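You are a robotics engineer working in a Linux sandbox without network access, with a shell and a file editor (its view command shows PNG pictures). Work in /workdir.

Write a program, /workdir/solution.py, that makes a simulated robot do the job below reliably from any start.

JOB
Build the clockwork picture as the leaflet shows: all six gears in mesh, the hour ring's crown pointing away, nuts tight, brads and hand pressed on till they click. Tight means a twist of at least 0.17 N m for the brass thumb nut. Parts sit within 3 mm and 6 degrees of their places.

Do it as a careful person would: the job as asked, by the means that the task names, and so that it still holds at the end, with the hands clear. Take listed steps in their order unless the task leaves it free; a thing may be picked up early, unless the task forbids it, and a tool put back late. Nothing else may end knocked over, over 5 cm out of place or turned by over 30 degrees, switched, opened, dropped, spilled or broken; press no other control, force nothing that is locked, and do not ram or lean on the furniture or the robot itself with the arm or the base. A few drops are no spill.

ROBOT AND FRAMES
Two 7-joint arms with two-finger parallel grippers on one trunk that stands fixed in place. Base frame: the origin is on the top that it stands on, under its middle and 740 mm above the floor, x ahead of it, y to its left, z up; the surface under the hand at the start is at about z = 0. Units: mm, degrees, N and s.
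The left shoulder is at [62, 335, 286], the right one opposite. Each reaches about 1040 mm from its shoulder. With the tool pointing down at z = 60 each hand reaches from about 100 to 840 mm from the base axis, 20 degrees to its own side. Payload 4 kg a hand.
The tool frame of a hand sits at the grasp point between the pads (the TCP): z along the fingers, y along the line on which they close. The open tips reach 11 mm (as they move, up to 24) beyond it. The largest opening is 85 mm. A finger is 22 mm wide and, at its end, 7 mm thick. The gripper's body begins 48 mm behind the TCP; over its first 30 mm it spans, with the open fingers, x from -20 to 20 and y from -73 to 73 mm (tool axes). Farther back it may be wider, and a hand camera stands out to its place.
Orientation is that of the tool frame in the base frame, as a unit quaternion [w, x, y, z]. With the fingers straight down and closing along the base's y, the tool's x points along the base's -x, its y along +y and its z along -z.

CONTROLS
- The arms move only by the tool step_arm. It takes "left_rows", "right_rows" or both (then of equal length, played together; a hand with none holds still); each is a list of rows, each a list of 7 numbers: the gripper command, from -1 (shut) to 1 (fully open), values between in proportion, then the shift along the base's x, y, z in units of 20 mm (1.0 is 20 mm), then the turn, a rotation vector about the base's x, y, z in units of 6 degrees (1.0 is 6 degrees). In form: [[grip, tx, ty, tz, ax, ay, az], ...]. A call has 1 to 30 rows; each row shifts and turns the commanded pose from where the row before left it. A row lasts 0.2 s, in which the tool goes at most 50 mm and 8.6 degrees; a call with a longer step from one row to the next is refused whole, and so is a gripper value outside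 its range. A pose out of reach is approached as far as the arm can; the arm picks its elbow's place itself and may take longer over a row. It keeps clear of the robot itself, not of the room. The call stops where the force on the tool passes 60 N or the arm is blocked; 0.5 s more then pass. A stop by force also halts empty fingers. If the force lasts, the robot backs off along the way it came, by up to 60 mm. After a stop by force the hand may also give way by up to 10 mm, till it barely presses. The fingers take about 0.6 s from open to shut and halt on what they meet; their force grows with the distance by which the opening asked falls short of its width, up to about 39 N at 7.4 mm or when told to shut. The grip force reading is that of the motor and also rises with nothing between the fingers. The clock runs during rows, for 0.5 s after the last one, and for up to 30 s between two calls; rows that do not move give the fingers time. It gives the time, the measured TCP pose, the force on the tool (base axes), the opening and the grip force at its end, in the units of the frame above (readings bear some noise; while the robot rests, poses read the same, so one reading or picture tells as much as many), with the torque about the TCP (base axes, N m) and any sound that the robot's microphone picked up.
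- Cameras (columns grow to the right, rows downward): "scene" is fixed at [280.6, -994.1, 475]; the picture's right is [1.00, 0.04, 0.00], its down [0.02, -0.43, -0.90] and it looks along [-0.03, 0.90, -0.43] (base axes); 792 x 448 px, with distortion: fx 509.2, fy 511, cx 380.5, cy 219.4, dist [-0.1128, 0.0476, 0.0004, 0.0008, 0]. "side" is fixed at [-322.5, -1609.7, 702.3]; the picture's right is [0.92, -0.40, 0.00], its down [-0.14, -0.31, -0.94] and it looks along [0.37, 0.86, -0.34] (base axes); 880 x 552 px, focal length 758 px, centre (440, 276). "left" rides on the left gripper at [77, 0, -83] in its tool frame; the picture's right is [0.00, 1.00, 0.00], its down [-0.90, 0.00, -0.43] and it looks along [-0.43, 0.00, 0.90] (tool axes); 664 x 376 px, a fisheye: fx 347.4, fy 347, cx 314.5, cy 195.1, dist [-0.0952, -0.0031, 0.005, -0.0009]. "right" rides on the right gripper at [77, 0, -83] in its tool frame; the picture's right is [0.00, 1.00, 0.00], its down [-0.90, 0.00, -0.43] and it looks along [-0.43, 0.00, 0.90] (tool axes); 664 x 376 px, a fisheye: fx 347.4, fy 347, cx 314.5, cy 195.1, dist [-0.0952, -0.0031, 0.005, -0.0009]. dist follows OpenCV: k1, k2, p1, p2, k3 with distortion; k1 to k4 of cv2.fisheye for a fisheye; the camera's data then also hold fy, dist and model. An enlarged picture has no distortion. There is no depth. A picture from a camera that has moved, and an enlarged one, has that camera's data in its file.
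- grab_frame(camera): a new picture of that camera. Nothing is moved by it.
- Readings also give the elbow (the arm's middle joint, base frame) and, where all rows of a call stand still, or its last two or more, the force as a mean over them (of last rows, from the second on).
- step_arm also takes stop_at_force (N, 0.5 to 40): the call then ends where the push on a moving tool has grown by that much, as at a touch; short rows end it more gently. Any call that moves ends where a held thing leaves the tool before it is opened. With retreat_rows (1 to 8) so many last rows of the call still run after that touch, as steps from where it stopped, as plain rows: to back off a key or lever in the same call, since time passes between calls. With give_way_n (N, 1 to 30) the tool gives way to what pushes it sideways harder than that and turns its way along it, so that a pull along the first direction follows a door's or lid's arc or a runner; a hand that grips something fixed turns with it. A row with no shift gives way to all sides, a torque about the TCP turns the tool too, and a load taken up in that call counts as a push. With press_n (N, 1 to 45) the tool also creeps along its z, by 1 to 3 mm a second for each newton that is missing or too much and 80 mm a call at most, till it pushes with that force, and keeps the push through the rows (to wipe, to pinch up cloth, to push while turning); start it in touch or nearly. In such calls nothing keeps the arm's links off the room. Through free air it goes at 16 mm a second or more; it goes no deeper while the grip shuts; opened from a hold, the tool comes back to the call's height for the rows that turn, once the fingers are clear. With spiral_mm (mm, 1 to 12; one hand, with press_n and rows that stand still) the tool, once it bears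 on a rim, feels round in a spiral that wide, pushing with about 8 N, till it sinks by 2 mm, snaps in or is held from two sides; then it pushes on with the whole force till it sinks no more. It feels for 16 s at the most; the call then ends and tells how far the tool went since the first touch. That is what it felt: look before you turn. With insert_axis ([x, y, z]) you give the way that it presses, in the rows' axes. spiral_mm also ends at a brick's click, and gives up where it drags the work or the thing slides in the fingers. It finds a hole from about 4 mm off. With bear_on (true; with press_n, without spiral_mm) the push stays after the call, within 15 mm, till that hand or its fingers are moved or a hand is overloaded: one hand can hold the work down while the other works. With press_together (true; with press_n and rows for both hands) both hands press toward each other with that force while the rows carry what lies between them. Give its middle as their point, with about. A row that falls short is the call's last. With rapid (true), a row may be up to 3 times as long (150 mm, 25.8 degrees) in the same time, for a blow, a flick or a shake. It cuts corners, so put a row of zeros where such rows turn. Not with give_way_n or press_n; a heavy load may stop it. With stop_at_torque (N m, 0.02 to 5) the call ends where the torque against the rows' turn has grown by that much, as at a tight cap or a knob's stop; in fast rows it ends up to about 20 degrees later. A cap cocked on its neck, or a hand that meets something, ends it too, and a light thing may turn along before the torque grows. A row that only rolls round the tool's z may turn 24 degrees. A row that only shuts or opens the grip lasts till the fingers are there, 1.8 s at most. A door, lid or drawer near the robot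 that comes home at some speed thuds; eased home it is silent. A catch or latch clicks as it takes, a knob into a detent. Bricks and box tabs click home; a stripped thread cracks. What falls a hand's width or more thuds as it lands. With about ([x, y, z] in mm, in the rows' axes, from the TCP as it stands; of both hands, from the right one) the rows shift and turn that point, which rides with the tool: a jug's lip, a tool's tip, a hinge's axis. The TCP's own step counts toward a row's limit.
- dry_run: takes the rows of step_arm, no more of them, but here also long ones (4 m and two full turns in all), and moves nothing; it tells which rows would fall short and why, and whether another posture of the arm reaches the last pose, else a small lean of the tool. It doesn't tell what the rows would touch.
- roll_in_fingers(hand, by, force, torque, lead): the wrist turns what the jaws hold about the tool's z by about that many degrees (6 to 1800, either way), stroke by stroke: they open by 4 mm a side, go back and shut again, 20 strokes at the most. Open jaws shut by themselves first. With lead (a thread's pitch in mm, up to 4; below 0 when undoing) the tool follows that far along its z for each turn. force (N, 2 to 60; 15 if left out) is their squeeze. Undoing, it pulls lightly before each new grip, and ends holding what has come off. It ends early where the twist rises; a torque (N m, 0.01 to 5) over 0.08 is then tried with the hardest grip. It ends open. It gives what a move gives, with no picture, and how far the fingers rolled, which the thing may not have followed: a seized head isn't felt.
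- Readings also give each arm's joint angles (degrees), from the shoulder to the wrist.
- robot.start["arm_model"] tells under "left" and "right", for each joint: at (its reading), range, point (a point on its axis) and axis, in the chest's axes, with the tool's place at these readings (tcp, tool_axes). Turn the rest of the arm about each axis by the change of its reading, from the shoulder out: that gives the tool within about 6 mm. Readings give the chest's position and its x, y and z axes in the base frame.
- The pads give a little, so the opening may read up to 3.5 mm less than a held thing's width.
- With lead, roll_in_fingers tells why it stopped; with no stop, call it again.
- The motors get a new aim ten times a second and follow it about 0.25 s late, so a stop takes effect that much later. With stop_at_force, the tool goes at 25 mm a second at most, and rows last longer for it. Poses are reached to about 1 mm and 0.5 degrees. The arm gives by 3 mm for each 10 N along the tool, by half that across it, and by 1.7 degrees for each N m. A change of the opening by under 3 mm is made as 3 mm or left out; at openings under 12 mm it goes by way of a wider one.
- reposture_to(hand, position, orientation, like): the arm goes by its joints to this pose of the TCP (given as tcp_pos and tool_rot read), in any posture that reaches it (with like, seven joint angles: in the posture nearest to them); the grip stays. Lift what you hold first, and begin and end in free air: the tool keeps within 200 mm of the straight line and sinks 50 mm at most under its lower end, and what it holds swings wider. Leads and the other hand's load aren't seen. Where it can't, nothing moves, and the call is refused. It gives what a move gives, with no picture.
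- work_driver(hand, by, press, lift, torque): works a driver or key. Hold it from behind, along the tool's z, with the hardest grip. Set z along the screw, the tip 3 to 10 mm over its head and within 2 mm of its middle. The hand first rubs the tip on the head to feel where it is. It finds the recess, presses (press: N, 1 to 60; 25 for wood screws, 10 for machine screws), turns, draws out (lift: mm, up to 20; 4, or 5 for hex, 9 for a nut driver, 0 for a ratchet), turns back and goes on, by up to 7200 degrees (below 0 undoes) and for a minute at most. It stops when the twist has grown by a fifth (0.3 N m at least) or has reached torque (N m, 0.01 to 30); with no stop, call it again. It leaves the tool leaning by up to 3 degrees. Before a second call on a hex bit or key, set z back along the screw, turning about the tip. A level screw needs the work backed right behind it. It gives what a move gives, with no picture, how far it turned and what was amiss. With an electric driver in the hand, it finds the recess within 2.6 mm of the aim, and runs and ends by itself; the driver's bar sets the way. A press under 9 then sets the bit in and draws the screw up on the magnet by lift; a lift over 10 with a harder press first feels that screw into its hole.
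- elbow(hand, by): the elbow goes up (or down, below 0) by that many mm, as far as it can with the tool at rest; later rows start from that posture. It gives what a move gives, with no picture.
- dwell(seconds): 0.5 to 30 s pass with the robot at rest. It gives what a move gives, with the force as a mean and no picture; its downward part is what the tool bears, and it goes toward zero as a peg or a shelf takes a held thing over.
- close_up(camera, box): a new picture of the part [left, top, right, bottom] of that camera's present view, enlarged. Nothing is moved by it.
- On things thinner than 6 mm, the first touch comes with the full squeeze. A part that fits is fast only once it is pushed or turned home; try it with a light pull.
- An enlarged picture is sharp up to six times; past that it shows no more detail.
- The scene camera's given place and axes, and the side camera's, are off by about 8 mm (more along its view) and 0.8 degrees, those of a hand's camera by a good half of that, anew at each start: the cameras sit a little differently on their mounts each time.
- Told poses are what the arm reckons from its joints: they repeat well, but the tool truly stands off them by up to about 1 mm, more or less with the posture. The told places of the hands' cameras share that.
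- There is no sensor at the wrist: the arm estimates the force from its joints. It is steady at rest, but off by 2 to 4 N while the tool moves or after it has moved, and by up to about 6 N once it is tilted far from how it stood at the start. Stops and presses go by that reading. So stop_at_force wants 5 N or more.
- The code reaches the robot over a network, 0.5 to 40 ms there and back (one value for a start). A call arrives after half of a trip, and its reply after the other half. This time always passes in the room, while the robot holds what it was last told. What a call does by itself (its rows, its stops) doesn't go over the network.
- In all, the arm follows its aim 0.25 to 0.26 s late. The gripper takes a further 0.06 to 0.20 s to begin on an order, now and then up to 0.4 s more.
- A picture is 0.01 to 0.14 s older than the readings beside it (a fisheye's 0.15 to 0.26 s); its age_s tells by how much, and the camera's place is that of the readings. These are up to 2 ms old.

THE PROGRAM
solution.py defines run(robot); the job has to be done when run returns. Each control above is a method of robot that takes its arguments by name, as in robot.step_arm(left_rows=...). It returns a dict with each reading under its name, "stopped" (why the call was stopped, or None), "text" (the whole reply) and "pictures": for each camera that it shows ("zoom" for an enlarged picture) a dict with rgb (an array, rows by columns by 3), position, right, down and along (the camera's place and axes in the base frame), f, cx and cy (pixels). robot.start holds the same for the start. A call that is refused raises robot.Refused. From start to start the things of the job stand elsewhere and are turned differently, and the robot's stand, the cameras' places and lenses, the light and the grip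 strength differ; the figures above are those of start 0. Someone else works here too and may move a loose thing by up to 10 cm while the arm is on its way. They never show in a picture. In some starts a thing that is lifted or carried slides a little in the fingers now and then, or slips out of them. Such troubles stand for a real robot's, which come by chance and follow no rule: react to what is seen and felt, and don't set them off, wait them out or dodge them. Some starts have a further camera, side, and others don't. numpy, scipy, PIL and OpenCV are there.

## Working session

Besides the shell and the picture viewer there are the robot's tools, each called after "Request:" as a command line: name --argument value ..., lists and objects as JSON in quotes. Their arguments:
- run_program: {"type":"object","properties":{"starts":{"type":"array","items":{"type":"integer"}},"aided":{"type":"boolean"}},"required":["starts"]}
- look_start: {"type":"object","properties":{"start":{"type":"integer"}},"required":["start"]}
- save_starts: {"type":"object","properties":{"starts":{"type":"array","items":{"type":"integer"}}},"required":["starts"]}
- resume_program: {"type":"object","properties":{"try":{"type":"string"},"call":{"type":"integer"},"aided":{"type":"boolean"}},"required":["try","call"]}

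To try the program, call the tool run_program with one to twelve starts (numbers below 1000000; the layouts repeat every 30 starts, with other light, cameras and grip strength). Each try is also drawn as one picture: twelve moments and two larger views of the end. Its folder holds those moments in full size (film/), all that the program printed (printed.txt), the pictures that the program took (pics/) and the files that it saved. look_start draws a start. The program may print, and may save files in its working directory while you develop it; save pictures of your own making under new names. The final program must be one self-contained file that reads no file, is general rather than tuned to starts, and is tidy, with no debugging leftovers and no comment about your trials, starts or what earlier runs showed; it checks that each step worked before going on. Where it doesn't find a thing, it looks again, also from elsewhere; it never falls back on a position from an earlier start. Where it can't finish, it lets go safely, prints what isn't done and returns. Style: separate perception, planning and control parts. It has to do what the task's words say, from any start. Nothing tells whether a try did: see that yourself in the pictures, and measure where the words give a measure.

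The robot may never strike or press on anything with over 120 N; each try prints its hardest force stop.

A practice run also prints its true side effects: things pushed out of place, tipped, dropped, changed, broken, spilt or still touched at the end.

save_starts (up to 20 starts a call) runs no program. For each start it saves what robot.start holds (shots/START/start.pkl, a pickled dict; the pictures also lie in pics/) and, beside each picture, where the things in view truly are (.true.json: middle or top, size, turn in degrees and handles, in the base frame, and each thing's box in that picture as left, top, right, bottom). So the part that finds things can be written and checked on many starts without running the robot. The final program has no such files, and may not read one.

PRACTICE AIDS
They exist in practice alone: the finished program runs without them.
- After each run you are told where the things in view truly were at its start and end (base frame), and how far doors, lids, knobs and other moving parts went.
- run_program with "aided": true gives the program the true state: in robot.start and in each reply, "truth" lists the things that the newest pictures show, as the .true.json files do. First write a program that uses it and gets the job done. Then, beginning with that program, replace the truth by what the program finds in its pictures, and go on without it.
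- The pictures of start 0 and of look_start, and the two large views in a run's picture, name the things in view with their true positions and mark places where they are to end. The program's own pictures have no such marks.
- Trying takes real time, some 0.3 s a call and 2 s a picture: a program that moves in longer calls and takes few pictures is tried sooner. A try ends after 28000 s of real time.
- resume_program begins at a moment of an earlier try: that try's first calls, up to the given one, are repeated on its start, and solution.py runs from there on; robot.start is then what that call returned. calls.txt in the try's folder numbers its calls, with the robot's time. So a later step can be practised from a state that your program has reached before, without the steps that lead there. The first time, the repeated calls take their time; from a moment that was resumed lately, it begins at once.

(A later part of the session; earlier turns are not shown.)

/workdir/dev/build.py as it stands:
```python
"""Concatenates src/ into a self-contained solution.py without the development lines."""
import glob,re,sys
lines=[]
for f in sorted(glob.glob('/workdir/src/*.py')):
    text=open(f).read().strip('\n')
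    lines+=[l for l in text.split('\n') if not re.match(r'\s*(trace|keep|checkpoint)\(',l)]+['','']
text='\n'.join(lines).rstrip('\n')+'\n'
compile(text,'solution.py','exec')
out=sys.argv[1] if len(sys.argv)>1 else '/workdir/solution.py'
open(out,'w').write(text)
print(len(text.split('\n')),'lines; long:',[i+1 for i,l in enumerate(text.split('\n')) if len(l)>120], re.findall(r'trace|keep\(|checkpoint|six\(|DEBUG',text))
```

```bash
cd /workdir && ls && wc -l src/*.py && python dev/build.py /tmp/build_check.py && cat dev/wrap.py && cat solution.py
```

```text
dev
pics
runs
shots
solution.py
src
start0
  118 src/a_geometry.py
  188 src/b_kit.py
  306 src/c_view.py
  169 src/d_scene.py
   74 src/e_reach.py
  344 src/f_plan.py
  155 src/g_control.py
  476 src/h_job.py
 1830 total
1811 lines; long: [190, 970, 1097, 1308, 1487] []
# development wrapper: tracing, checkpoints and resuming
exec(open('/workdir/dev/tl.py').read())
import pickle,os
DEBUG=False; LOG=[]; CALLS=[0]; CLOCK=[0]
import builtins
def trace(*a):
    with open('trace.txt','a') as f: builtins.print('[%d]'%CALLS[0],*[round(float(x),2) if isinstance(x,(float,np.floating)) else x for x in a],file=f)
def print(*a,**k):
    if CALLS[0] and os.getcwd()!='/workdir': trace(*a); builtins.print('[%d]'%CALLS[0],' '.join(map(str,a))[:130])
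    else: builtins.print(*a,**k)
def plain(x):
    if isinstance(x,View): return {'view':{k:v for k,v in x.__dict__.items() if k!='tone'}}
    if isinstance(x,(list,tuple)): return [plain(y) for y in x]
    return x
def keep(*a): LOG.append(plain(a+(CALLS[0],)))
class Proxy:
    def __init__(s,r): s._r=r; s.start=r.start; s.Refused=r.Refused
    def __getattr__(s,n):
        f=getattr(s._r,n)
        def g(**k):
            CALLS[0]+=1; r=f(**k)
            if r.get('heard'): trace('    heard',r['heard'])
            return r
        return g
KINDS=list(KIT)
def checkpoint(b,name):
    t=b.table
    st=dict(board=t.board,leaflet=t.leaflet,strays=t.strays,parts=[(KINDS.index(p.shape),p.pose,STEPS.index(p.place) if p.place else None) for p in t.parts],
        arms=[(a.mount,a.jaws,a.aim,{k:v for k,v in a.reading.items() if k not in('pictures','truth')}) for a in b.arms],busy=b.arms.index(b.busy) if b.busy else None,held=t.parts.index(b.held) if b.held else None,grasp=b.grasp,model=MODEL,done=[STEPS.index(p) for p in b.done],clicked=[a.clicked for a in b.arms])
    pickle.dump(st,open('state_%d.pkl'%CALLS[0],'wb')); trace('==',name,'t',max(a.reading['clock'] for a in b.arms))
def restore(robot,run,call,now=None):
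    global MODEL
    st=pickle.load(open(glob.glob('/workdir/runs/%s*/state_%d.pkl'%(run,call))[0],'rb')); CALLS[0]=now or call
    MODEL=st['model']
    if now:
        robot.start={**robot.dwell(seconds=0.5),**MODEL}; b=Builder(robot); t=b.table; t.board,t.leaflet,t.strays=st['board'],st['leaflet'],st['strays']
        t.parts=[Part(KINDS[k],p,STEPS[s] if s is not None else None) for k,p,s in st['parts']]
        for a,x in zip(b.arms,st['arms']): a.mount=x[0]
        b.busy=min(b.arms,key=lambda a:a.aim[2,3]); return b
    robot.start={**max((a[3] for a in st['arms']),key=lambda r:r['clock']),**MODEL}
    b=Builder(robot); t=b.table; t.board,t.leaflet,t.strays=st['board'],st['leaflet'],st['strays']
    t.parts=[Part(KINDS[k],p,STEPS[s] if s is not None else None) for k,p,s in st['parts']]
    for a,x in zip(b.arms,st['arms']): a.mount,a.jaws,a.aim=x[:3]
    b.busy=b.arms[st['busy']] if st['busy'] is not None else None; b.held=t.parts[st['held']] if st['held'] is not None else None; b.grasp=st['grasp']
    b.done=[STEPS[k] for k in st['done']] if 'done' in st else [p.place for p in t.parts if p.place]
    for a,c in zip(b.arms,st.get('clicked',(False,False))): a.clicked=c
    return b
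def devrun(robot,resume=None,then=None):
    global MODEL
    robot=Proxy(robot)
    try:
        if resume: b=restore(robot,*resume)
        else:
            MODEL={k:robot.start[k] for k in ('arm_model','chest position')}
            b=Builder(robot); b.get_ready(); b.find_everything()
        then(b) if then else b.build()
        b.withdraw(); print('DONE', len(b.done))
    except Setback as why: print('GAVE UP',why)
    finally:
        pickle.dump(LOG,open('log.pkl','wb'))
exec(open('/workdir/dev/wrap.py').read())
def flips(b):
    t=b.table
    t.parts=[p for p in t.parts if p.shape in (RING,GEARS[1],GEARS[2],GEARS[4])]
    def add(s,x,y,lean=0,yaw=0,roll=0): p=Part(s,s.lying(np.array([x,y,0.]),turn(UP*yaw)@turn([0,lean,0])@turn(UP*roll))); t.parts.append(p); return p
    P=[add(NUT,316,-463,90,63),add(BRAD,289.5,-399,90,-117),add(SPACER,378.6,-637,90,51),add(HAND,185.7,-283.3,90,31,83),add(GEARS[3],396,-487,180),add(BRAD,154.6,-262.2,90,177),add(BRAD,445,309.5,90,-4),add(NUT,385.3,-309,90,56)]
    add(BRAD,478,-314);add(BRAD,168,-49);add(SPACER,230,-390);add(GEARS[0],190,-592);add(GEARS[5],383,-265)
    for p in P:
        s=p.shape; trace('=====',s.name); checkpoint(b,s.name)
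        for k in range(4):
            try:
                pl=plan_fetching(b.reaches,t,p)
                if not pl: print('no plan'); break
                arm=b.arms[b.reaches.index(pl[1])]; b.take(arm,p,pl[2]); others=[q for q in t.parts if q is not p]
                b.put_down(arm,STEPS[0] if s in GEARS else next(x for x in STEPS if x.shape is s))
                new=[q for q in t.parts if q not in others and q.shape is s]
                if not new: print('lost',s.name); break
                p=new[0]; print(s.name,'lean',round(lean_of(p.pose)))
                if not overturned(p.pose): break
            except Setback as why:
                print('Setback',why)
                if b.held: b.ready=False; b.recover(STEPS[0],1)
                if p not in t.parts: break
def run(robot): devrun(robot,('025_start4',94,300),flips)
```

```bash
cd /workdir && cat src/a_geometry.py src/b_kit.py
```

```text
"""Builds the clockwork picture: gears, brads, spacers, hour ring, thumb nuts and hand, in the leaflet's order.

Parts of this file: geometry, the kit, perception, planning, control, the job.
Lengths are in mm and angles in degrees; a pose is a 4 x 4 matrix.
"""
import contextlib
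import copy
import functools
import itertools
from dataclasses import dataclass, field

import cv2
import numpy as np
from numpy.lib.stride_tricks import sliding_window_view
from scipy.optimize import least_squares
from scipy.spatial.transform import Rotation

# ======================================================================== geometry

UP = np.array([0.0, 0.0, 1.0])


def turn(vector):
    """Rotation matrix of a rotation vector."""
    return cv2.Rodrigues(np.radians(np.asarray(vector, float)))[0]


def turn_vector(rotation):
    return Rotation.from_matrix(rotation).as_rotvec(degrees=True)


def pose_of(position, rotation=np.eye(3)):
    pose = np.eye(4)
    pose[:3, :3], pose[:3, 3] = rotation, position
    return pose


def upright(position, yaw=0.0):
    return pose_of(position, turn(UP * yaw))


def moved(pose, shift):
    return pose_of(pose[:3, 3] + shift, pose[:3, :3])


def at_height(pose, height):
    return moved(pose, UP * (height - pose[2, 3]))


def nudged(pose, change):
    """The pose shifted and turned along its own axes by six numbers."""
    return pose @ pose_of(change[:3], turn(change[3:]))


def apply(pose, points):
    return np.asarray(points, float) @ pose[:3, :3].T + pose[:3, 3]


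def inverse(pose):
    return pose_of(-pose[:3, :3].T @ pose[:3, 3], pose[:3, :3].T)


def difference(start, goal):
    """The shift and the turn that lead from one pose to another."""
    return goal[:3, 3] - start[:3, 3], turn_vector(goal[:3, :3] @ start[:3, :3].T)


def gap(start, goal):
    """How far two poses lie apart; a degree counts as a mm."""
    return max(np.linalg.norm(part) for part in difference(start, goal))


def bearing(vector):
    return float(np.degrees(np.arctan2(vector[1], vector[0])))


def heading(angle):
    return np.array([np.cos(np.radians(angle)), np.sin(np.radians(angle)), 0.0])


def yaw_of(pose):
    return bearing(pose[:, 0])


def lean_of(pose):
    return float(np.degrees(np.arccos(np.clip(pose[2, 2], -1, 1))))


def overturned(pose):
    return lean_of(pose) > 25


def aslant(pose):
    """Whether the z axis points neither up nor down."""
    return 10 < lean_of(pose) < 170


def spun(pose, point, angle):
    """The pose turned about the upright line through this point."""
    return upright(point, angle) @ moved(pose, -point)


def wrap(angle, period=360.0):
    return (angle + period / 2) % period - period / 2


def apart(a, b):
    """Level distance between two points."""
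    return float(np.hypot(a[0] - b[0], a[1] - b[1]))


def box_points(xs, ys, zs):
    return np.array(list(itertools.product(xs, ys, zs)), float)


def drum_points(centre, radius, bottom, top):
    return np.array([heading(angle) * radius + [*centre[:2], z] for angle in range(0, 360, 30) for z in (bottom, top)])


# ======================================================================== the kit

RIM, TOP, UNDER = 0.0, 1.0, -1.0  # an edge shows from all sides, or only from above or below


def circle(radius, z, kind=RIM, centre=(0, 0), count=48, span=(0, 360)):
    """Edge samples, one a row: point, outward normal, kind."""
    normals = np.array([heading(a) for a in span[0] + (np.arange(count) + 0.5) * (span[1] - span[0]) / count])
    return np.c_[normals * radius + [*centre, z], normals, np.full(count, kind)]


def outline(corners, z, kind=RIM, spacing=1.6):
    """Edge samples along a line of corners that runs anticlockwise."""
    rows = []
    for a, b in zip(np.array(corners[:-1], float), np.array(corners[1:], float)):
        length = np.linalg.norm(b - a)
        count = max(1, round(length / spacing))
        normal = np.array([b[1] - a[1], a[0] - b[0]]) / length
        rows += [[*(a + (b - a) * (k + 0.5) / count), z, *normal, 0, kind] for k in range(count)]
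    return np.array(rows)


def mirrored(half):
    return [(x, -y) for x, y in half] + [(x, y) for x, y in half[::-1] if y]


def repeated(sector, count):
    """The corners of one sector, repeated all the way round."""
    corners = [(turn(UP * 360 * k / count) @ [x, y, 0])[:2] for k in range(count) for x, y in sector]
    return corners + corners[:1]


@dataclass(eq=False)
class Shape:
    """A kind of part in its own frame, whose origin is the middle of its underside."""
    name: str
    colour: str
    swatch: tuple       # radius and height of a circle that shows its colour
    radius: float
    height: float
    period: float       # the turn after which it looks the same; 0 if it is round
    face: float         # the height of its most telling edges
    edges: np.ndarray
    posts: list         # upright cylinders (x, y, radius, top) that together cover it
    grip_width: float
    grip_height: float  # how far above its underside the fingertips end
    drums: tuple = ()   # solid cylinders (radius, bottom, top) round its axis; the first is its waist
    dome: tuple = ()    # the profile (radius, height) of its cap
    tumbles: tuple = ()  # the lean, and the roll round its axis, of each way in which it may lie after a fall

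    @property
    def waist(self):
        return UP * (np.mean(self.drums[0][1:]) if self.drums else 0)

    @property
    def walls(self):
        """Its round faces, as the two ends of their profiles."""
        return [((r, bottom), (r, top)) for r, bottom, top in self.drums] + list(zip(self.dome, self.dome[1:]))

    def depth(self, rotation):
        """How far below its waist it reaches when it is turned like this."""
        hull = np.vstack([self.edges[:, :3], UP * 0, UP * self.height])
        return -((hull - self.waist) @ rotation[2, :3]).min()

    def lying(self, point, rotation):
        """Its pose when it is turned like this and lies on a level surface, its waist over this point of it."""
        return pose_of(point + UP * self.depth(rotation) - rotation @ self.waist, rotation)

    def attitudes(self, fallen):
        return [np.eye(3)] + [turn(UP * yaw) @ turn([0, lean, 0]) @ turn(UP * roll)
                              for lean, roll in self.tumbles if fallen for yaw in range(0, 360 if lean < 170 else 1, 60)]


def gear(name, colour, teeth, arbor=False):
    pitch = 1.5 * teeth
    root, hub, height = pitch - 3.75, 22.0 if arbor else 14.0, 28.0 if arbor else 14.0
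    edges = [circle(7.3, hub, TOP), circle(8.0, hub - 0.7), circle(9.4, 0, UNDER), circle(2.85, 0, UNDER, count=32)]
    edges.append(circle(3.1, height, TOP, count=24) if arbor else circle(2.85, hub, TOP, count=32))
    for z, kind, widths, rim in ((5.9, TOP, (1.92, 1.4, 0.62), 1.7), (0.1, UNDER, (2.2, 1.87, 0.83), 2.45)):
        tooth = mirrored(list(zip((root - 0.05, pitch, pitch + 2.42), widths)))
        edges += [outline(repeated(tooth, teeth), z, kind, spacing=2.2)] + [circle(root - rim, z, kind)] * (teeth > 10)
    return Shape(name, colour, swatch=(5.8, hub), radius=pitch + 2.5, height=height, period=360 / teeth, face=5.9,
                 edges=np.vstack(edges), posts=[(0, 0, pitch + 2.5, 6.0), (0, 0, 8.0, height)], grip_width=16.0,
                 grip_height=7.5, drums=((pitch + 2.2, 0, 6), (8.0, 6, hub - 0.7), (4.0, hub, height - 0.5)),
                 tumbles=((20, 0), (180, 0), (142, 0) if arbor else (90, 180 / teeth)))


def hour_ring():
    """The crown lies on the x axis."""
    edges = [circle(radius, 5.0, count=30, span=(start + 14, start + 166))
             for radius in (44.85, 42.25) for start in (0, 180)]
    edges += [circle(radius, 5.0, count=56) for radius in (29.0, 31.7)]
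    edges += [circle(3.8, 5.0, centre=(x, 0), count=20) for x in (-53, 53)]
    edges += [circle(9.8, 5.0, centre=(-53, 0), count=26, span=(60, 300))]
    edges += [circle(9.8, 5.0, centre=(53, 0), count=7, span=span) for span in ((50, 120), (240, 310))]
    edges += [outline(mirrored([(61.0, 6.7), (73.7, 11.0), (69.2, 4.7), (75.8, 0)]), 5.0, spacing=1.2)]
    posts = [(0, 0, 45.0, 5.0), (-53, 0, 10.0, 5.0), (53, 0, 10.0, 5.0), (66, 0, 13.0, 5.0)]
    return Shape("hour ring", "ivory", swatch=(43.5, 5.0), radius=76.0, height=5.0, period=360, face=5.0,
                 edges=np.vstack(edges), posts=posts, grip_width=19.6, grip_height=0.7)


def enamel_brad():
    rosette = repeated([(8.25, 0), (7.53, 2.02)], 12)
    edges = [outline(rosette, 8.4, spacing=1.0), circle(8.0, 0), circle(1.3, 10.7, TOP, count=12),
             circle(2.7, 0, UNDER, count=40)]
    return Shape("enamel brad", "red", swatch=(4.0, 9.5), radius=8.3, height=11.0, period=30, face=8.2,
                 edges=np.vstack(edges), posts=[(0, 0, 8.3, 11.0)], grip_width=16.0, grip_height=2.0,
                 drums=((8.0, 0, 8.2),), dome=((8.0, 8.5), (5.3, 10.4), (0, 11.1)), tumbles=((90, 0), (180, 0)))


def spacer():
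    edges = [circle(7.5, 14.0), circle(7.5, 0), circle(3.45, 14.0, TOP, count=40), circle(3.45, 0, UNDER, count=40)]
    return Shape("copper spacer", "copper", swatch=(5.5, 14.0), radius=7.5, height=14.0, period=0, face=14.0,
                 edges=np.vstack(edges), posts=[(0, 0, 7.5, 14.0)], grip_width=15.0, grip_height=3.5,
                 drums=((7.5, 0, 14),), tumbles=((90, 0),))


def thumb_nut():
    knurl = repeated([(12.82, 0), (12.1, 1.59)], 24)
    edges = [outline(knurl, 12.95), outline(knurl, 4.4), circle(7.3, 0), circle(3.34, 14.0, TOP),
             circle(3.34, 0, UNDER)]
    return Shape("brass thumb nut", "brass", swatch=(7.0, 14.0), radius=12.8, height=14.0, period=15, face=13.0,
                 edges=np.vstack(edges), posts=[(0, 0, 12.8, 14.0)], grip_width=25.0, grip_height=3.5,
                 drums=((12.5, 4.4, 12.95), (7.3, 0, 4.4)), tumbles=((90, 0), (180, 0), (39, 0)))


def clock_hand():
    """The pointer lies on the x axis."""
    pointer = mirrored([(8.5, 1.6), (22.7, 1.25), (25.5, 5.0), (37.5, 0)])
    edges = [circle(8.0, 9.0), circle(8.0, 0, count=32), outline(pointer, 2.0, TOP, spacing=1.2),
             outline(pointer, 0, UNDER, spacing=1.2)]
    return Shape("clock hand", "black", swatch=(4.0, 10.5), radius=38.0, height=11.0, period=360, face=9.0,
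                 edges=np.vstack(edges), posts=[(0, 0, 8.0, 11.0), (16, 0, 8.0, 2.0), (30, 0, 8.0, 2.0)],
                 grip_width=16.0, grip_height=2.5, drums=((8.0, 2, 9), (8.0, 0, 2.4)),
                 tumbles=((90, 83), (90, -83), (90, 180), (180, 0), (166, 0)))


GEARS = [gear("largest brass gear", "brass", 20, arbor=True), gear("large pewter gear", "pewter", 18),
         gear("smallest copper gear", "copper", 10), gear("medium brass gear", "brass", 14),
         gear("small pewter gear", "pewter", 12), gear("broad copper gear", "copper", 16)]
BRAD, SPACER, RING, NUT, HAND = enamel_brad(), spacer(), hour_ring(), thumb_nut(), clock_hand()
KIT = {**{shape: 1 for shape in GEARS}, BRAD: 5, SPACER: 2, RING: 1, NUT: 2, HAND: 1}
LUG = 53.0  # from the ring's middle to its holes
BATTEN_TOP = 9.0  # the ring comes on two battens
BATTENS = box_points((-24, 24), range(-40, 41, 8), (0,))

# Colours as log ratios to the table's: red to green, blue to green, and green itself.
COLOURS = {"brass": (0.12, -0.45, 0.0), "pewter": (-0.05, 0.12, 0.25), "copper": (0.36, -0.24, -0.25),
           "red": (0.8, 0.1, -0.7), "ivory": (-0.03, 0.06, 0.35), "black": (-0.05, 0.16, -1.0)}
COLOUR_SPREAD = (0.17, 0.12, 0.42)

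# The board's frame lies in the middle of its face: x away from the robot, y to the left.
BOARD_TOP = 18.0
BOARD_HALF = np.array([80.0, 130.0])
# Half sizes and tops of the board and of the cleats round it.
BOARD_BLOCKS = [(*BOARD_HALF + 1, BOARD_TOP), (91.0, 61.0, 10.0), (41.0, 141.0, 10.0)]
PINS = [(0.0, 72.0), (12.04, 15.37), (-23.1, -9.24), (-32.65, -44.88), (5.3, -57.21), (31.71, -91.02)]
STUDS = [(53.0, 72.0), (-53.0, 72.0)]
RIVETS = box_points((-72, 72), [y for y in range(-120, 121, 20) if y not in (60, 80)], (0,))


@dataclass(eq=False)
class Place:
    """Where a part belongs on the board."""
    shape: Shape
    point: tuple
    seat: float   # the height of its underside when it is home
    mouth: float  # the height of the top of what it goes onto
    rest: float = 2.0   # how far above its seat it may stop when it is slipped on
    fast: bool = False  # whether it ends fixed to the board


STEPS = ([Place(shape, pin, 20.0, 39.0 if shape is GEARS[0] else 41.0) for shape, pin in zip(GEARS, PINS)]
         + [Place(BRAD, pin, 34.5, 41.0, rest=4.0, fast=True) for pin in PINS[1:]]
         + [Place(SPACER, stud, 18.0, 50.0) for stud in STUDS]
         + [Place(RING, PINS[0], 32.0, 50.0)]
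         + [Place(NUT, stud, 37.0, 50.0, rest=9.0, fast=True) for stud in STUDS]
         + [Place(HAND, PINS[0], 42.0, 48.0, rest=4.0, fast=True)])
GEAR_THICKNESS = 6.0
THREAD_PITCH = 1.0
NUT_TORQUE, NUT_PROOF = 0.3, 0.22  # N m; both lie well above what is asked, as the wrist's reading scatters

# The leaflet's frame lies under the middle of its lower edge. Its teal patches are counted from its top left corner.
LEAFLET_WIDTH, LEAFLET_LENGTH, LEAFLET_LEAN, EASEL_DEPTH = 408.0, 295.0, 32.0, 200.0
LEAFLET_PATCHES = [(14, 80, 63, 103), (95, 399, 60, 115), (9, 145, 148, 199), (170, 237, 150, 185),
                   (248, 315, 150, 185), (326, 393, 150, 185), (14, 80, 235, 270), (95, 165, 240, 283),
                   (172, 272, 218, 272), (286, 393, 216, 280)]
```

```bash
cd /workdir && cat src/c_view.py
```

```text
# ======================================================================== perception


class View:
    """A picture from a hand's camera, and where that camera was."""

    def __init__(self, picture, mount):
        axes = np.array([picture["right"], picture["down"], picture["along"]], float).T
        self.told = pose_of(picture["position"], Rotation.from_matrix(axes).as_matrix())
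        self.pose = self.told @ mount
        self.focal = np.array([picture["f"], picture.get("fy", picture["f"])], float)
        self.centre = np.array([picture["cx"], picture["cy"]], float) - 0.5
        self.fisheye = picture["dist"] if picture.get("model") == "fisheye" else None
        self.rgb = np.asarray(picture["rgb"])
        lit = cv2.blur(self.rgb.max(axis=2), (3, 3)) > 6
        self.usable = cv2.erode(lit.astype(np.uint8), np.ones((5, 5), np.uint8), borderValue=0)
        level = max(np.median(self.rgb[lit]), 30.0) if lit.any() else 30.0
        self.tone = np.sqrt(self.rgb.astype(np.float32) / np.float32(level)) * 100

    def at(self, pose):
        """The same lens in another place."""
        other = copy.copy(self)
        other.pose = pose
        return other

    @property
    def eye(self):
        return self.pose[:3, 3]

    def project(self, points):
        local = (np.asarray(points, float) - self.eye) @ self.pose[:3, :3]
        if self.fisheye is None:
            return local[..., :2] / np.maximum(local[..., 2:], 1e-3) * self.focal + self.centre
        off = np.linalg.norm(local[..., :2], axis=-1, keepdims=True) + 1e-9
        angle = np.arctan2(off, local[..., 2:])
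        bent = angle * (1 + sum(k * np.minimum(angle, 1.3) ** (2 * i + 2) for i, k in enumerate(self.fisheye)))
        return local[..., :2] / off * bent * self.focal + self.centre

    def scale(self, point):
        """Pixels to the mm at this point."""
        return self.focal[0] / np.linalg.norm(np.asarray(point) - self.eye)

    def sample(self, image, pixels):
        grid = np.clip(pixels, -9, 9999).astype(np.float32)
        grid = grid if grid.ndim == 3 else grid[None]
        values = cv2.remap(image, grid[..., 0], grid[..., 1], cv2.INTER_LINEAR)
        return values if pixels.ndim == 3 else values[0]

    def sees(self, pixels):
        return self.sample(self.usable, pixels) > 0

    def plane(self, pose, half, step):
        """Pixels of a grid in the pose's xy plane, x along its columns and y along its rows."""
        xs, ys = (np.arange(-round(h / step), round(h / step) + 1) * step for h in np.broadcast_to(half, 2))
        grid = np.stack([*np.meshgrid(xs, ys), np.zeros((len(ys), len(xs)))], axis=-1)
        return self.project(apply(pose, grid))

    def without(self, bodies):
        """The picture, less what these convex bodies cover; each is given by its corners."""
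        other = copy.copy(self)
        other.usable = self.usable.copy()
        shares = np.linspace(0, 1, 5)[:, None, None, None]
        for corners in bodies:
            points = (corners[None, :, None] * shares + corners[None, None] * (1 - shares)).reshape(-1, 3)
            points = points[(points - self.eye) @ self.pose[:3, 2] > 5]
            if len(points) > 2:
                pixels = np.clip(self.project(points), -9999, 9999).round().astype(np.int32)
                cv2.fillConvexPoly(other.usable, cv2.convexHull(pixels), 0)
        return other


def tip_reach(opening):
    """How far the fingertips stand beyond the TCP."""
    return float(np.interp(opening, [0, 16, 30, 50, 70, 85], [24.0, 24.4, 23.7, 21.1, 16.2, 11.0]))


def finger_bodies(opening):
    """Convex bodies in the tool frame that cover the fingers and the palm."""
    tip, gap = tip_reach(opening), opening / 2 - 0.4
    bodies = [box_points((-22, 22), (-42, 42), (-50, -90)), box_points((-12, 12), (-12, 12), (-30, -60))]
    for side in (-1, 1):
        pad = box_points((-11.6, 11.6), (side * gap, side * (gap + 8.6)), (tip + 0.5, tip - 39))
        back = box_points((-8, 8), (side * gap, side * (gap + 16)), (tip - 5, tip - 39))
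        links = np.vstack([box_points((-16, 16), (side * (gap + 3), side * (gap + 33)), (tip - 38,)),
                           box_points((-21, 21), (side * 4, side * 74), (-62,))])
        bodies += [pad, back, links]
    return bodies


def silhouette(shape, eye):
    """Points and tangents of the lines along which the sight from this eye grazes the shape's round faces."""
    rows, off = [], np.hypot(*eye[:2])
    for ((r0, z0), (r1, z1)), side in itertools.product(shape.walls, (-1, 1)) if off > 1.3 * abs(eye[2]) else ():
        graze = (r0 + (r1 - r0) / (z1 - z0) * (eye[2] - z0)) / off
        if abs(graze) < 0.9:
            outwards = heading(bearing(eye) + side * np.degrees(np.arccos(graze)))
            foot, line = outwards * r0 + UP * z0, outwards * (r1 - r0) + UP * (z1 - z0)
            length = np.linalg.norm(line)
            rows += [[*(foot + line * way / length), *line / length] for way in np.arange(0.8, length - 0.5, 0.7)]
    return np.array(rows).reshape(-1, 6)


def visible_edges(shape, pose, view):
    """Points and tangents, in the shape's frame, of those of its edges that it does not itself hide."""
    eye = apply(inverse(pose), view.eye)
    sights = eye - shape.edges[:, :3]
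    edges = shape.edges[shape.edges[:, 6] * sights[:, 2] > -0.1 * np.linalg.norm(sights, axis=1)]
    points, tangents = np.hsplit(np.r_[np.c_[edges[:, :3], np.cross(UP, edges[:, 3:6])], silhouette(shape, eye)], 2)
    rays = (eye - points) / np.linalg.norm(eye - points, axis=1, keepdims=True)
    way = points + rays * np.geomspace(1, 32, 12)[:, None, None]
    off, height = np.hypot(way[..., 0], way[..., 1]), way[..., 2]
    shown = np.ones(len(points), bool)
    for radius, bottom, top in shape.drums:
        shown &= ~((off < radius - 0.5) & (height > bottom + 0.2) & (height < top - 0.2)).any(axis=0)
    return points[shown], tangents[shown]


def edge_field(view, pose, half, step):
    """The picture's edges on a plane, as vectors of twice their angle and of length up to 1, and what is in view."""
    pixels = view.plane(pose, half, step)
    blur = max(0.5 * step * view.scale(pose[:3, 3]), 0.6)
    flat = cv2.GaussianBlur(view.sample(cv2.GaussianBlur(view.tone, (0, 0), blur), pixels), (0, 0), 0.7)
    gx, gy = cv2.Sobel(flat, cv2.CV_32F, 1, 0) / 8, cv2.Sobel(flat, cv2.CV_32F, 0, 1) / 8
    xx, yy, xy = (gx * gx).sum(axis=2), (gy * gy).sum(axis=2), (gx * gy).sum(axis=2)
    seen = cv2.erode(view.sees(pixels).astype(np.uint8), np.ones((3, 3), np.uint8))
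    return np.array([(xx - yy) / (xx + yy + 9), 2 * xy / (xx + yy + 9), np.ones_like(xx)], np.float32) * seen


def match(view, shape, guess, reach, spin):
    """Slides and spins the shape on the level to where its edges suit the picture best."""
    step = float(np.clip(shape.radius / 45, 0.35, 0.7))
    centre = apply(guess, shape.waist if overturned(guess) else UP * shape.face)
    eye = view.eye - centre
    size = int((shape.radius + 18 + reach) / step) + 6
    picture = edge_field(view, pose_of(centre), size * step, step)

    def posed(angle, middle):
        return moved(spun(guess, centre, angle), [*middle * step, 0])

    def flatten(pose, points):
        points = apply(pose, points) - centre
        return eye[:2] + (points[:, :2] - eye[:2]) * (eye[2] / (eye[2] - points[:, 2:]))

    def slide(angle, middle, span):
        pose = posed(angle, middle)
        points, tangents = visible_edges(shape, pose, view)
        flat = flatten(pose, points)
        along = flatten(pose, points + 0.1 * tangents) - flat
        doubled = 2 * np.arctan2(along[:, 0], -along[:, 1])
        cells = np.clip(np.round(flat / step).astype(int) + size - span, 0, 2 * (size - span))
        windows = sliding_window_view(picture, (2 * span + 1,) * 2, axis=(1, 2))[:, cells[:, 1], cells[:, 0]]
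        scores = sum(np.tensordot(wave(doubled).astype(np.float32), part, 1)
                     for wave, part in zip((np.cos, np.sin), windows))
        _, score, _, cell = cv2.minMaxLoc(scores / np.maximum(windows[2].sum(axis=0), 0.4 * len(points)))
        return score, angle, middle + np.array(cell) - span

    spin = spin if aslant(guess) else min(spin, shape.period / 2)
    pace = np.degrees(1.5 * step / shape.radius)
    angles = np.linspace(-spin, spin, 1 + 2 * int(spin / pace + 0.5)) if spin > pace else [0.0]
    few = angles[::1 + len(angles) // (16 if aslant(guess) else 7)]
    middle = max((slide(angle, np.zeros(2), int(reach / step)) for angle in few), key=lambda one: one[0])[2]
    return posed(*max((slide(angle, middle, 4) for angle in angles), key=lambda one: one[0])[1:])


def find_edges(view, shape, pose, reach):
    """For each visible sample the likeliest edge across it: points, pixels, normals, and which samples are in view."""
    own, tangents = visible_edges(shape, pose, view)
    pixels = view.project(apply(pose, own))
    along = view.project(apply(pose, own + 0.05 * tangents)) - pixels
    normals = along[:, ::-1] * [1, -1] / (np.linalg.norm(along, axis=1, keepdims=True) + 1e-12)
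    scale = view.scale(pose[:3, 3])
    blur, width = max(0.7, 0.07 * scale), max(reach * scale, 1.5)
    offsets = np.linspace(-width, width, 25)
    lines = pixels[:, None] + offsets[None, :, None] * normals[:, None]
    smooth = cv2.GaussianBlur(view.tone, (0, 0), blur)
    lead = normals[:, None] * blur
    strength = np.linalg.norm(view.sample(smooth, lines + lead) - view.sample(smooth, lines - lead), axis=2)
    before, here, after = strength[:, :-2], strength[:, 1:-1], strength[:, 2:]
    merit = here * (here >= before) * (here > after) * (1 - 0.7 * (offsets[1:-1] / width) ** 2)
    peak = (np.arange(len(own)), merit.argmax(axis=1))
    fine = 0.5 * (before[peak] - after[peak]) / np.minimum(before[peak] - 2 * here[peak] + after[peak], -1e-6)
    found = pixels + normals * (offsets[1:-1][peak[1]] + fine * (offsets[1] - offsets[0]))[:, None]
    seen = view.sees(lines[:, ::12]).all(axis=1)
    good = seen & (merit[peak] > 2.5)
    return own[good], found[good], normals[good], seen


@dataclass
class Fit:
    pose: np.ndarray
    support: int = 0      # how many samples lie on an edge
    quality: float = 0.0  # their share of the samples in view
    extent: float = 0.0   # their share of the samples that face the camera

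    @property
    def good(self):
        return self.quality > 0.6 and self.extent > 0.3


def refine(view, shape, start, prior, slack, pivot=None):
    """Fits all six freedoms to the edges; slack tells how far each may lie from the prior, in the pivot's frame."""
    def posed(change):
        return nudged(pivot, change) @ inverse(pivot) @ prior

    def misses(change):
        return ((view.project(apply(posed(change), points)) - pixels) * normals).sum(axis=1) / scale

    pivot = prior if pivot is None else pivot
    change = np.ravel(difference(np.eye(4), inverse(pivot) @ start @ inverse(prior) @ pivot))
    scale = view.scale(start[:3, 3])
    noise, stiffness = max(0.12, 0.35 / scale), 1 / np.square(slack)
    for reach in (1.0, 0.6, 0.35, 0.3):
        points, pixels, normals, seen = find_edges(view, shape, posed(change), reach)
        if len(points) < 8:
            return Fit(start)
        for _ in range(4):
            miss = misses(change)
            slopes = np.stack([(misses(change + 0.01 * unit) - miss) / 0.01 for unit in np.eye(6)], axis=1)
            weights = 1 / (1 + (miss / max(noise, reach / 3)) ** 2) / (3 * noise) ** 2
            change = change - np.linalg.solve(slopes.T @ (slopes * weights[:, None]) + np.diag(stiffness),
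                                              slopes.T @ (weights * miss) + stiffness * change)
    support = (np.abs(misses(change)) < 1.7 * noise).sum()
    return Fit(posed(change), support, support / seen.sum(), support / len(seen))


def measure_resting(view, shape, guess, reach, spin):
    """Fits a part that lies as the guess does, or else one that leans on something."""
    rolls = (0, 1 / 3, 2 / 3) if aslant(guess) and 0 < shape.period < 360 else (0,)
    found = match(view, shape, guess, reach, spin)
    starts = [nudged(found, [0, 0, 0, 0, 0, roll * shape.period]) for roll in rolls]

    def best(*slack):
        fits = [refine(view, shape, start, start, slack, pose_of(apply(start, shape.waist))) for start in starts]
        return max(fits, key=lambda fit: fit.extent)

    lying = best(2, 2, 0.2, 0.2, 0.2, 5) if lean_of(guess) < 1 else best(2, 2, 0.4, 4, 4, 8)
    leaning = lying if lying.quality > 0.72 else best(3, 3, 3, 10, 10, 10)
    return leaning if leaning.extent > lying.extent + 0.08 else lying


def measure_held(view, shape, guess, pinch, slack):
    """Fits a part in the fingers, allowing more than the slack if it has slid or swung."""
    fit = refine(view, shape, match(view, shape, guess, 8, 15), guess, slack, pinch)
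    if fit.quality > 0.68 and np.linalg.norm(difference(guess, fit.pose)[0]) < 1.6:
        return fit
    for sunk, swing in itertools.product((0, 2.5, 5), (0, -4, 4) if shape is RING else (0,)):
        slid = moved(nudged(pinch, [0, 0, 0, 0, swing, 0]) @ inverse(pinch) @ guess, -UP * sunk)
        other = refine(view, shape, match(view, shape, slid, 8, 15), slid, (6, 1, 4, 1, 6, 8), pinch)
        fit = max(fit, other, key=lambda one: one.extent)
    return fit


def measure_on_pin(view, shape, seat, travel):
    """Fits a part that sits in this seat or hangs up to travel above it."""
    best = Fit(seat)
    for height in np.arange(0, travel + 3, 5.0):
        guess = moved(seat, UP * height)
        fit = refine(view, shape, match(view, shape, guess, 5, 25), guess, (0.6, 0.6, 4, 2, 2, 30))
        if fit.extent > best.extent and fit.pose[2, 3] > seat[2, 3] - 4:
            best = fit
        if best.quality > 0.7 and best.good and abs(best.pose[2, 3] - guess[2, 3]) < 2.5:
            break
    return best


def colour_miss(rgb, table, colour):
    """How far these colours lie from a part's, going by the table's; 1 is the usual scatter."""
    red, green, blue = np.moveaxis(np.log((rgb + 4.0) / (table + 4.0)), -1, 0)
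    return np.linalg.norm((np.stack([red - green, blue - green, green], -1) - COLOURS[colour]) / COLOUR_SPREAD, axis=-1)


def has_colour(view, shape, pose):
    """Whether the part differs from the table round it as its kind should."""
    middle = apply(pose, shape.waist)
    swatch = apply(pose, circle(*shape.swatch)[:, :3])
    if overturned(pose):
        swatch = circle(3.5, 0)[:, :3] + middle if aslant(pose) else apply(pose, circle(5.5, 0)[:, :3])
    table = view.project(circle(shape.posts[0][2] + 12, 0, centre=middle[:2])[:, :3])
    table = table[view.sees(table)]
    if len(table) < 8:
        return False
    own, around = (np.median(view.sample(view.rgb, pixels), axis=0) for pixels in (view.project(swatch), table))
    return colour_miss(own, around, shape.colour) < (3 if overturned(pose) else 2)


def locate(view, shape, points, reach, fallen):
    """The best fit of this kind of part lying near any of these points; None if none will do."""
    fits = [measure_resting(view, shape, shape.lying(point, attitude), reach, 32 if aslant(attitude) else 180)
            for point in points for attitude in shape.attitudes(fallen)]
    best = max(fits, key=lambda fit: fit.quality * fit.extent)
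    trace("      fits", shape.name, [(round(lean_of(fit.pose)), round(bearing(fit.pose[:, 2])), round(float(fit.pose[2,3])), round(float(fit.quality), 2), round(float(fit.extent), 2)) for fit in sorted(fits, key=lambda fit: -fit.quality * fit.extent)[:4]]) if fallen else None
    return best if best.good and best.extent > 0.5 else None


def identify(view, middle, radius, lost):
    """The kind and pose of the part in this spot of the table, or None; the lost kind may lie any way up."""
    best = (0.0, None)
    for shape in KIT:
        if (0.4 if shape is lost else 0.55) * shape.radius - 2 < radius < 1.4 * shape.radius + 14:
            points = [np.r_[middle[:2], height] for height in ((BATTEN_TOP, 0.0) if shape is RING else (0.0,))]
            reach = 8 + 0.45 * shape.radius + 0.6 * max(radius - shape.radius, 0)
            fit = locate(view, shape, points, reach, shape is lost)
            if fit and fit.quality * fit.support > best[0] and has_colour(view, shape, fit.pose):
                best = (fit.quality * fit.support, (shape, fit.pose))
    return best[1]
```

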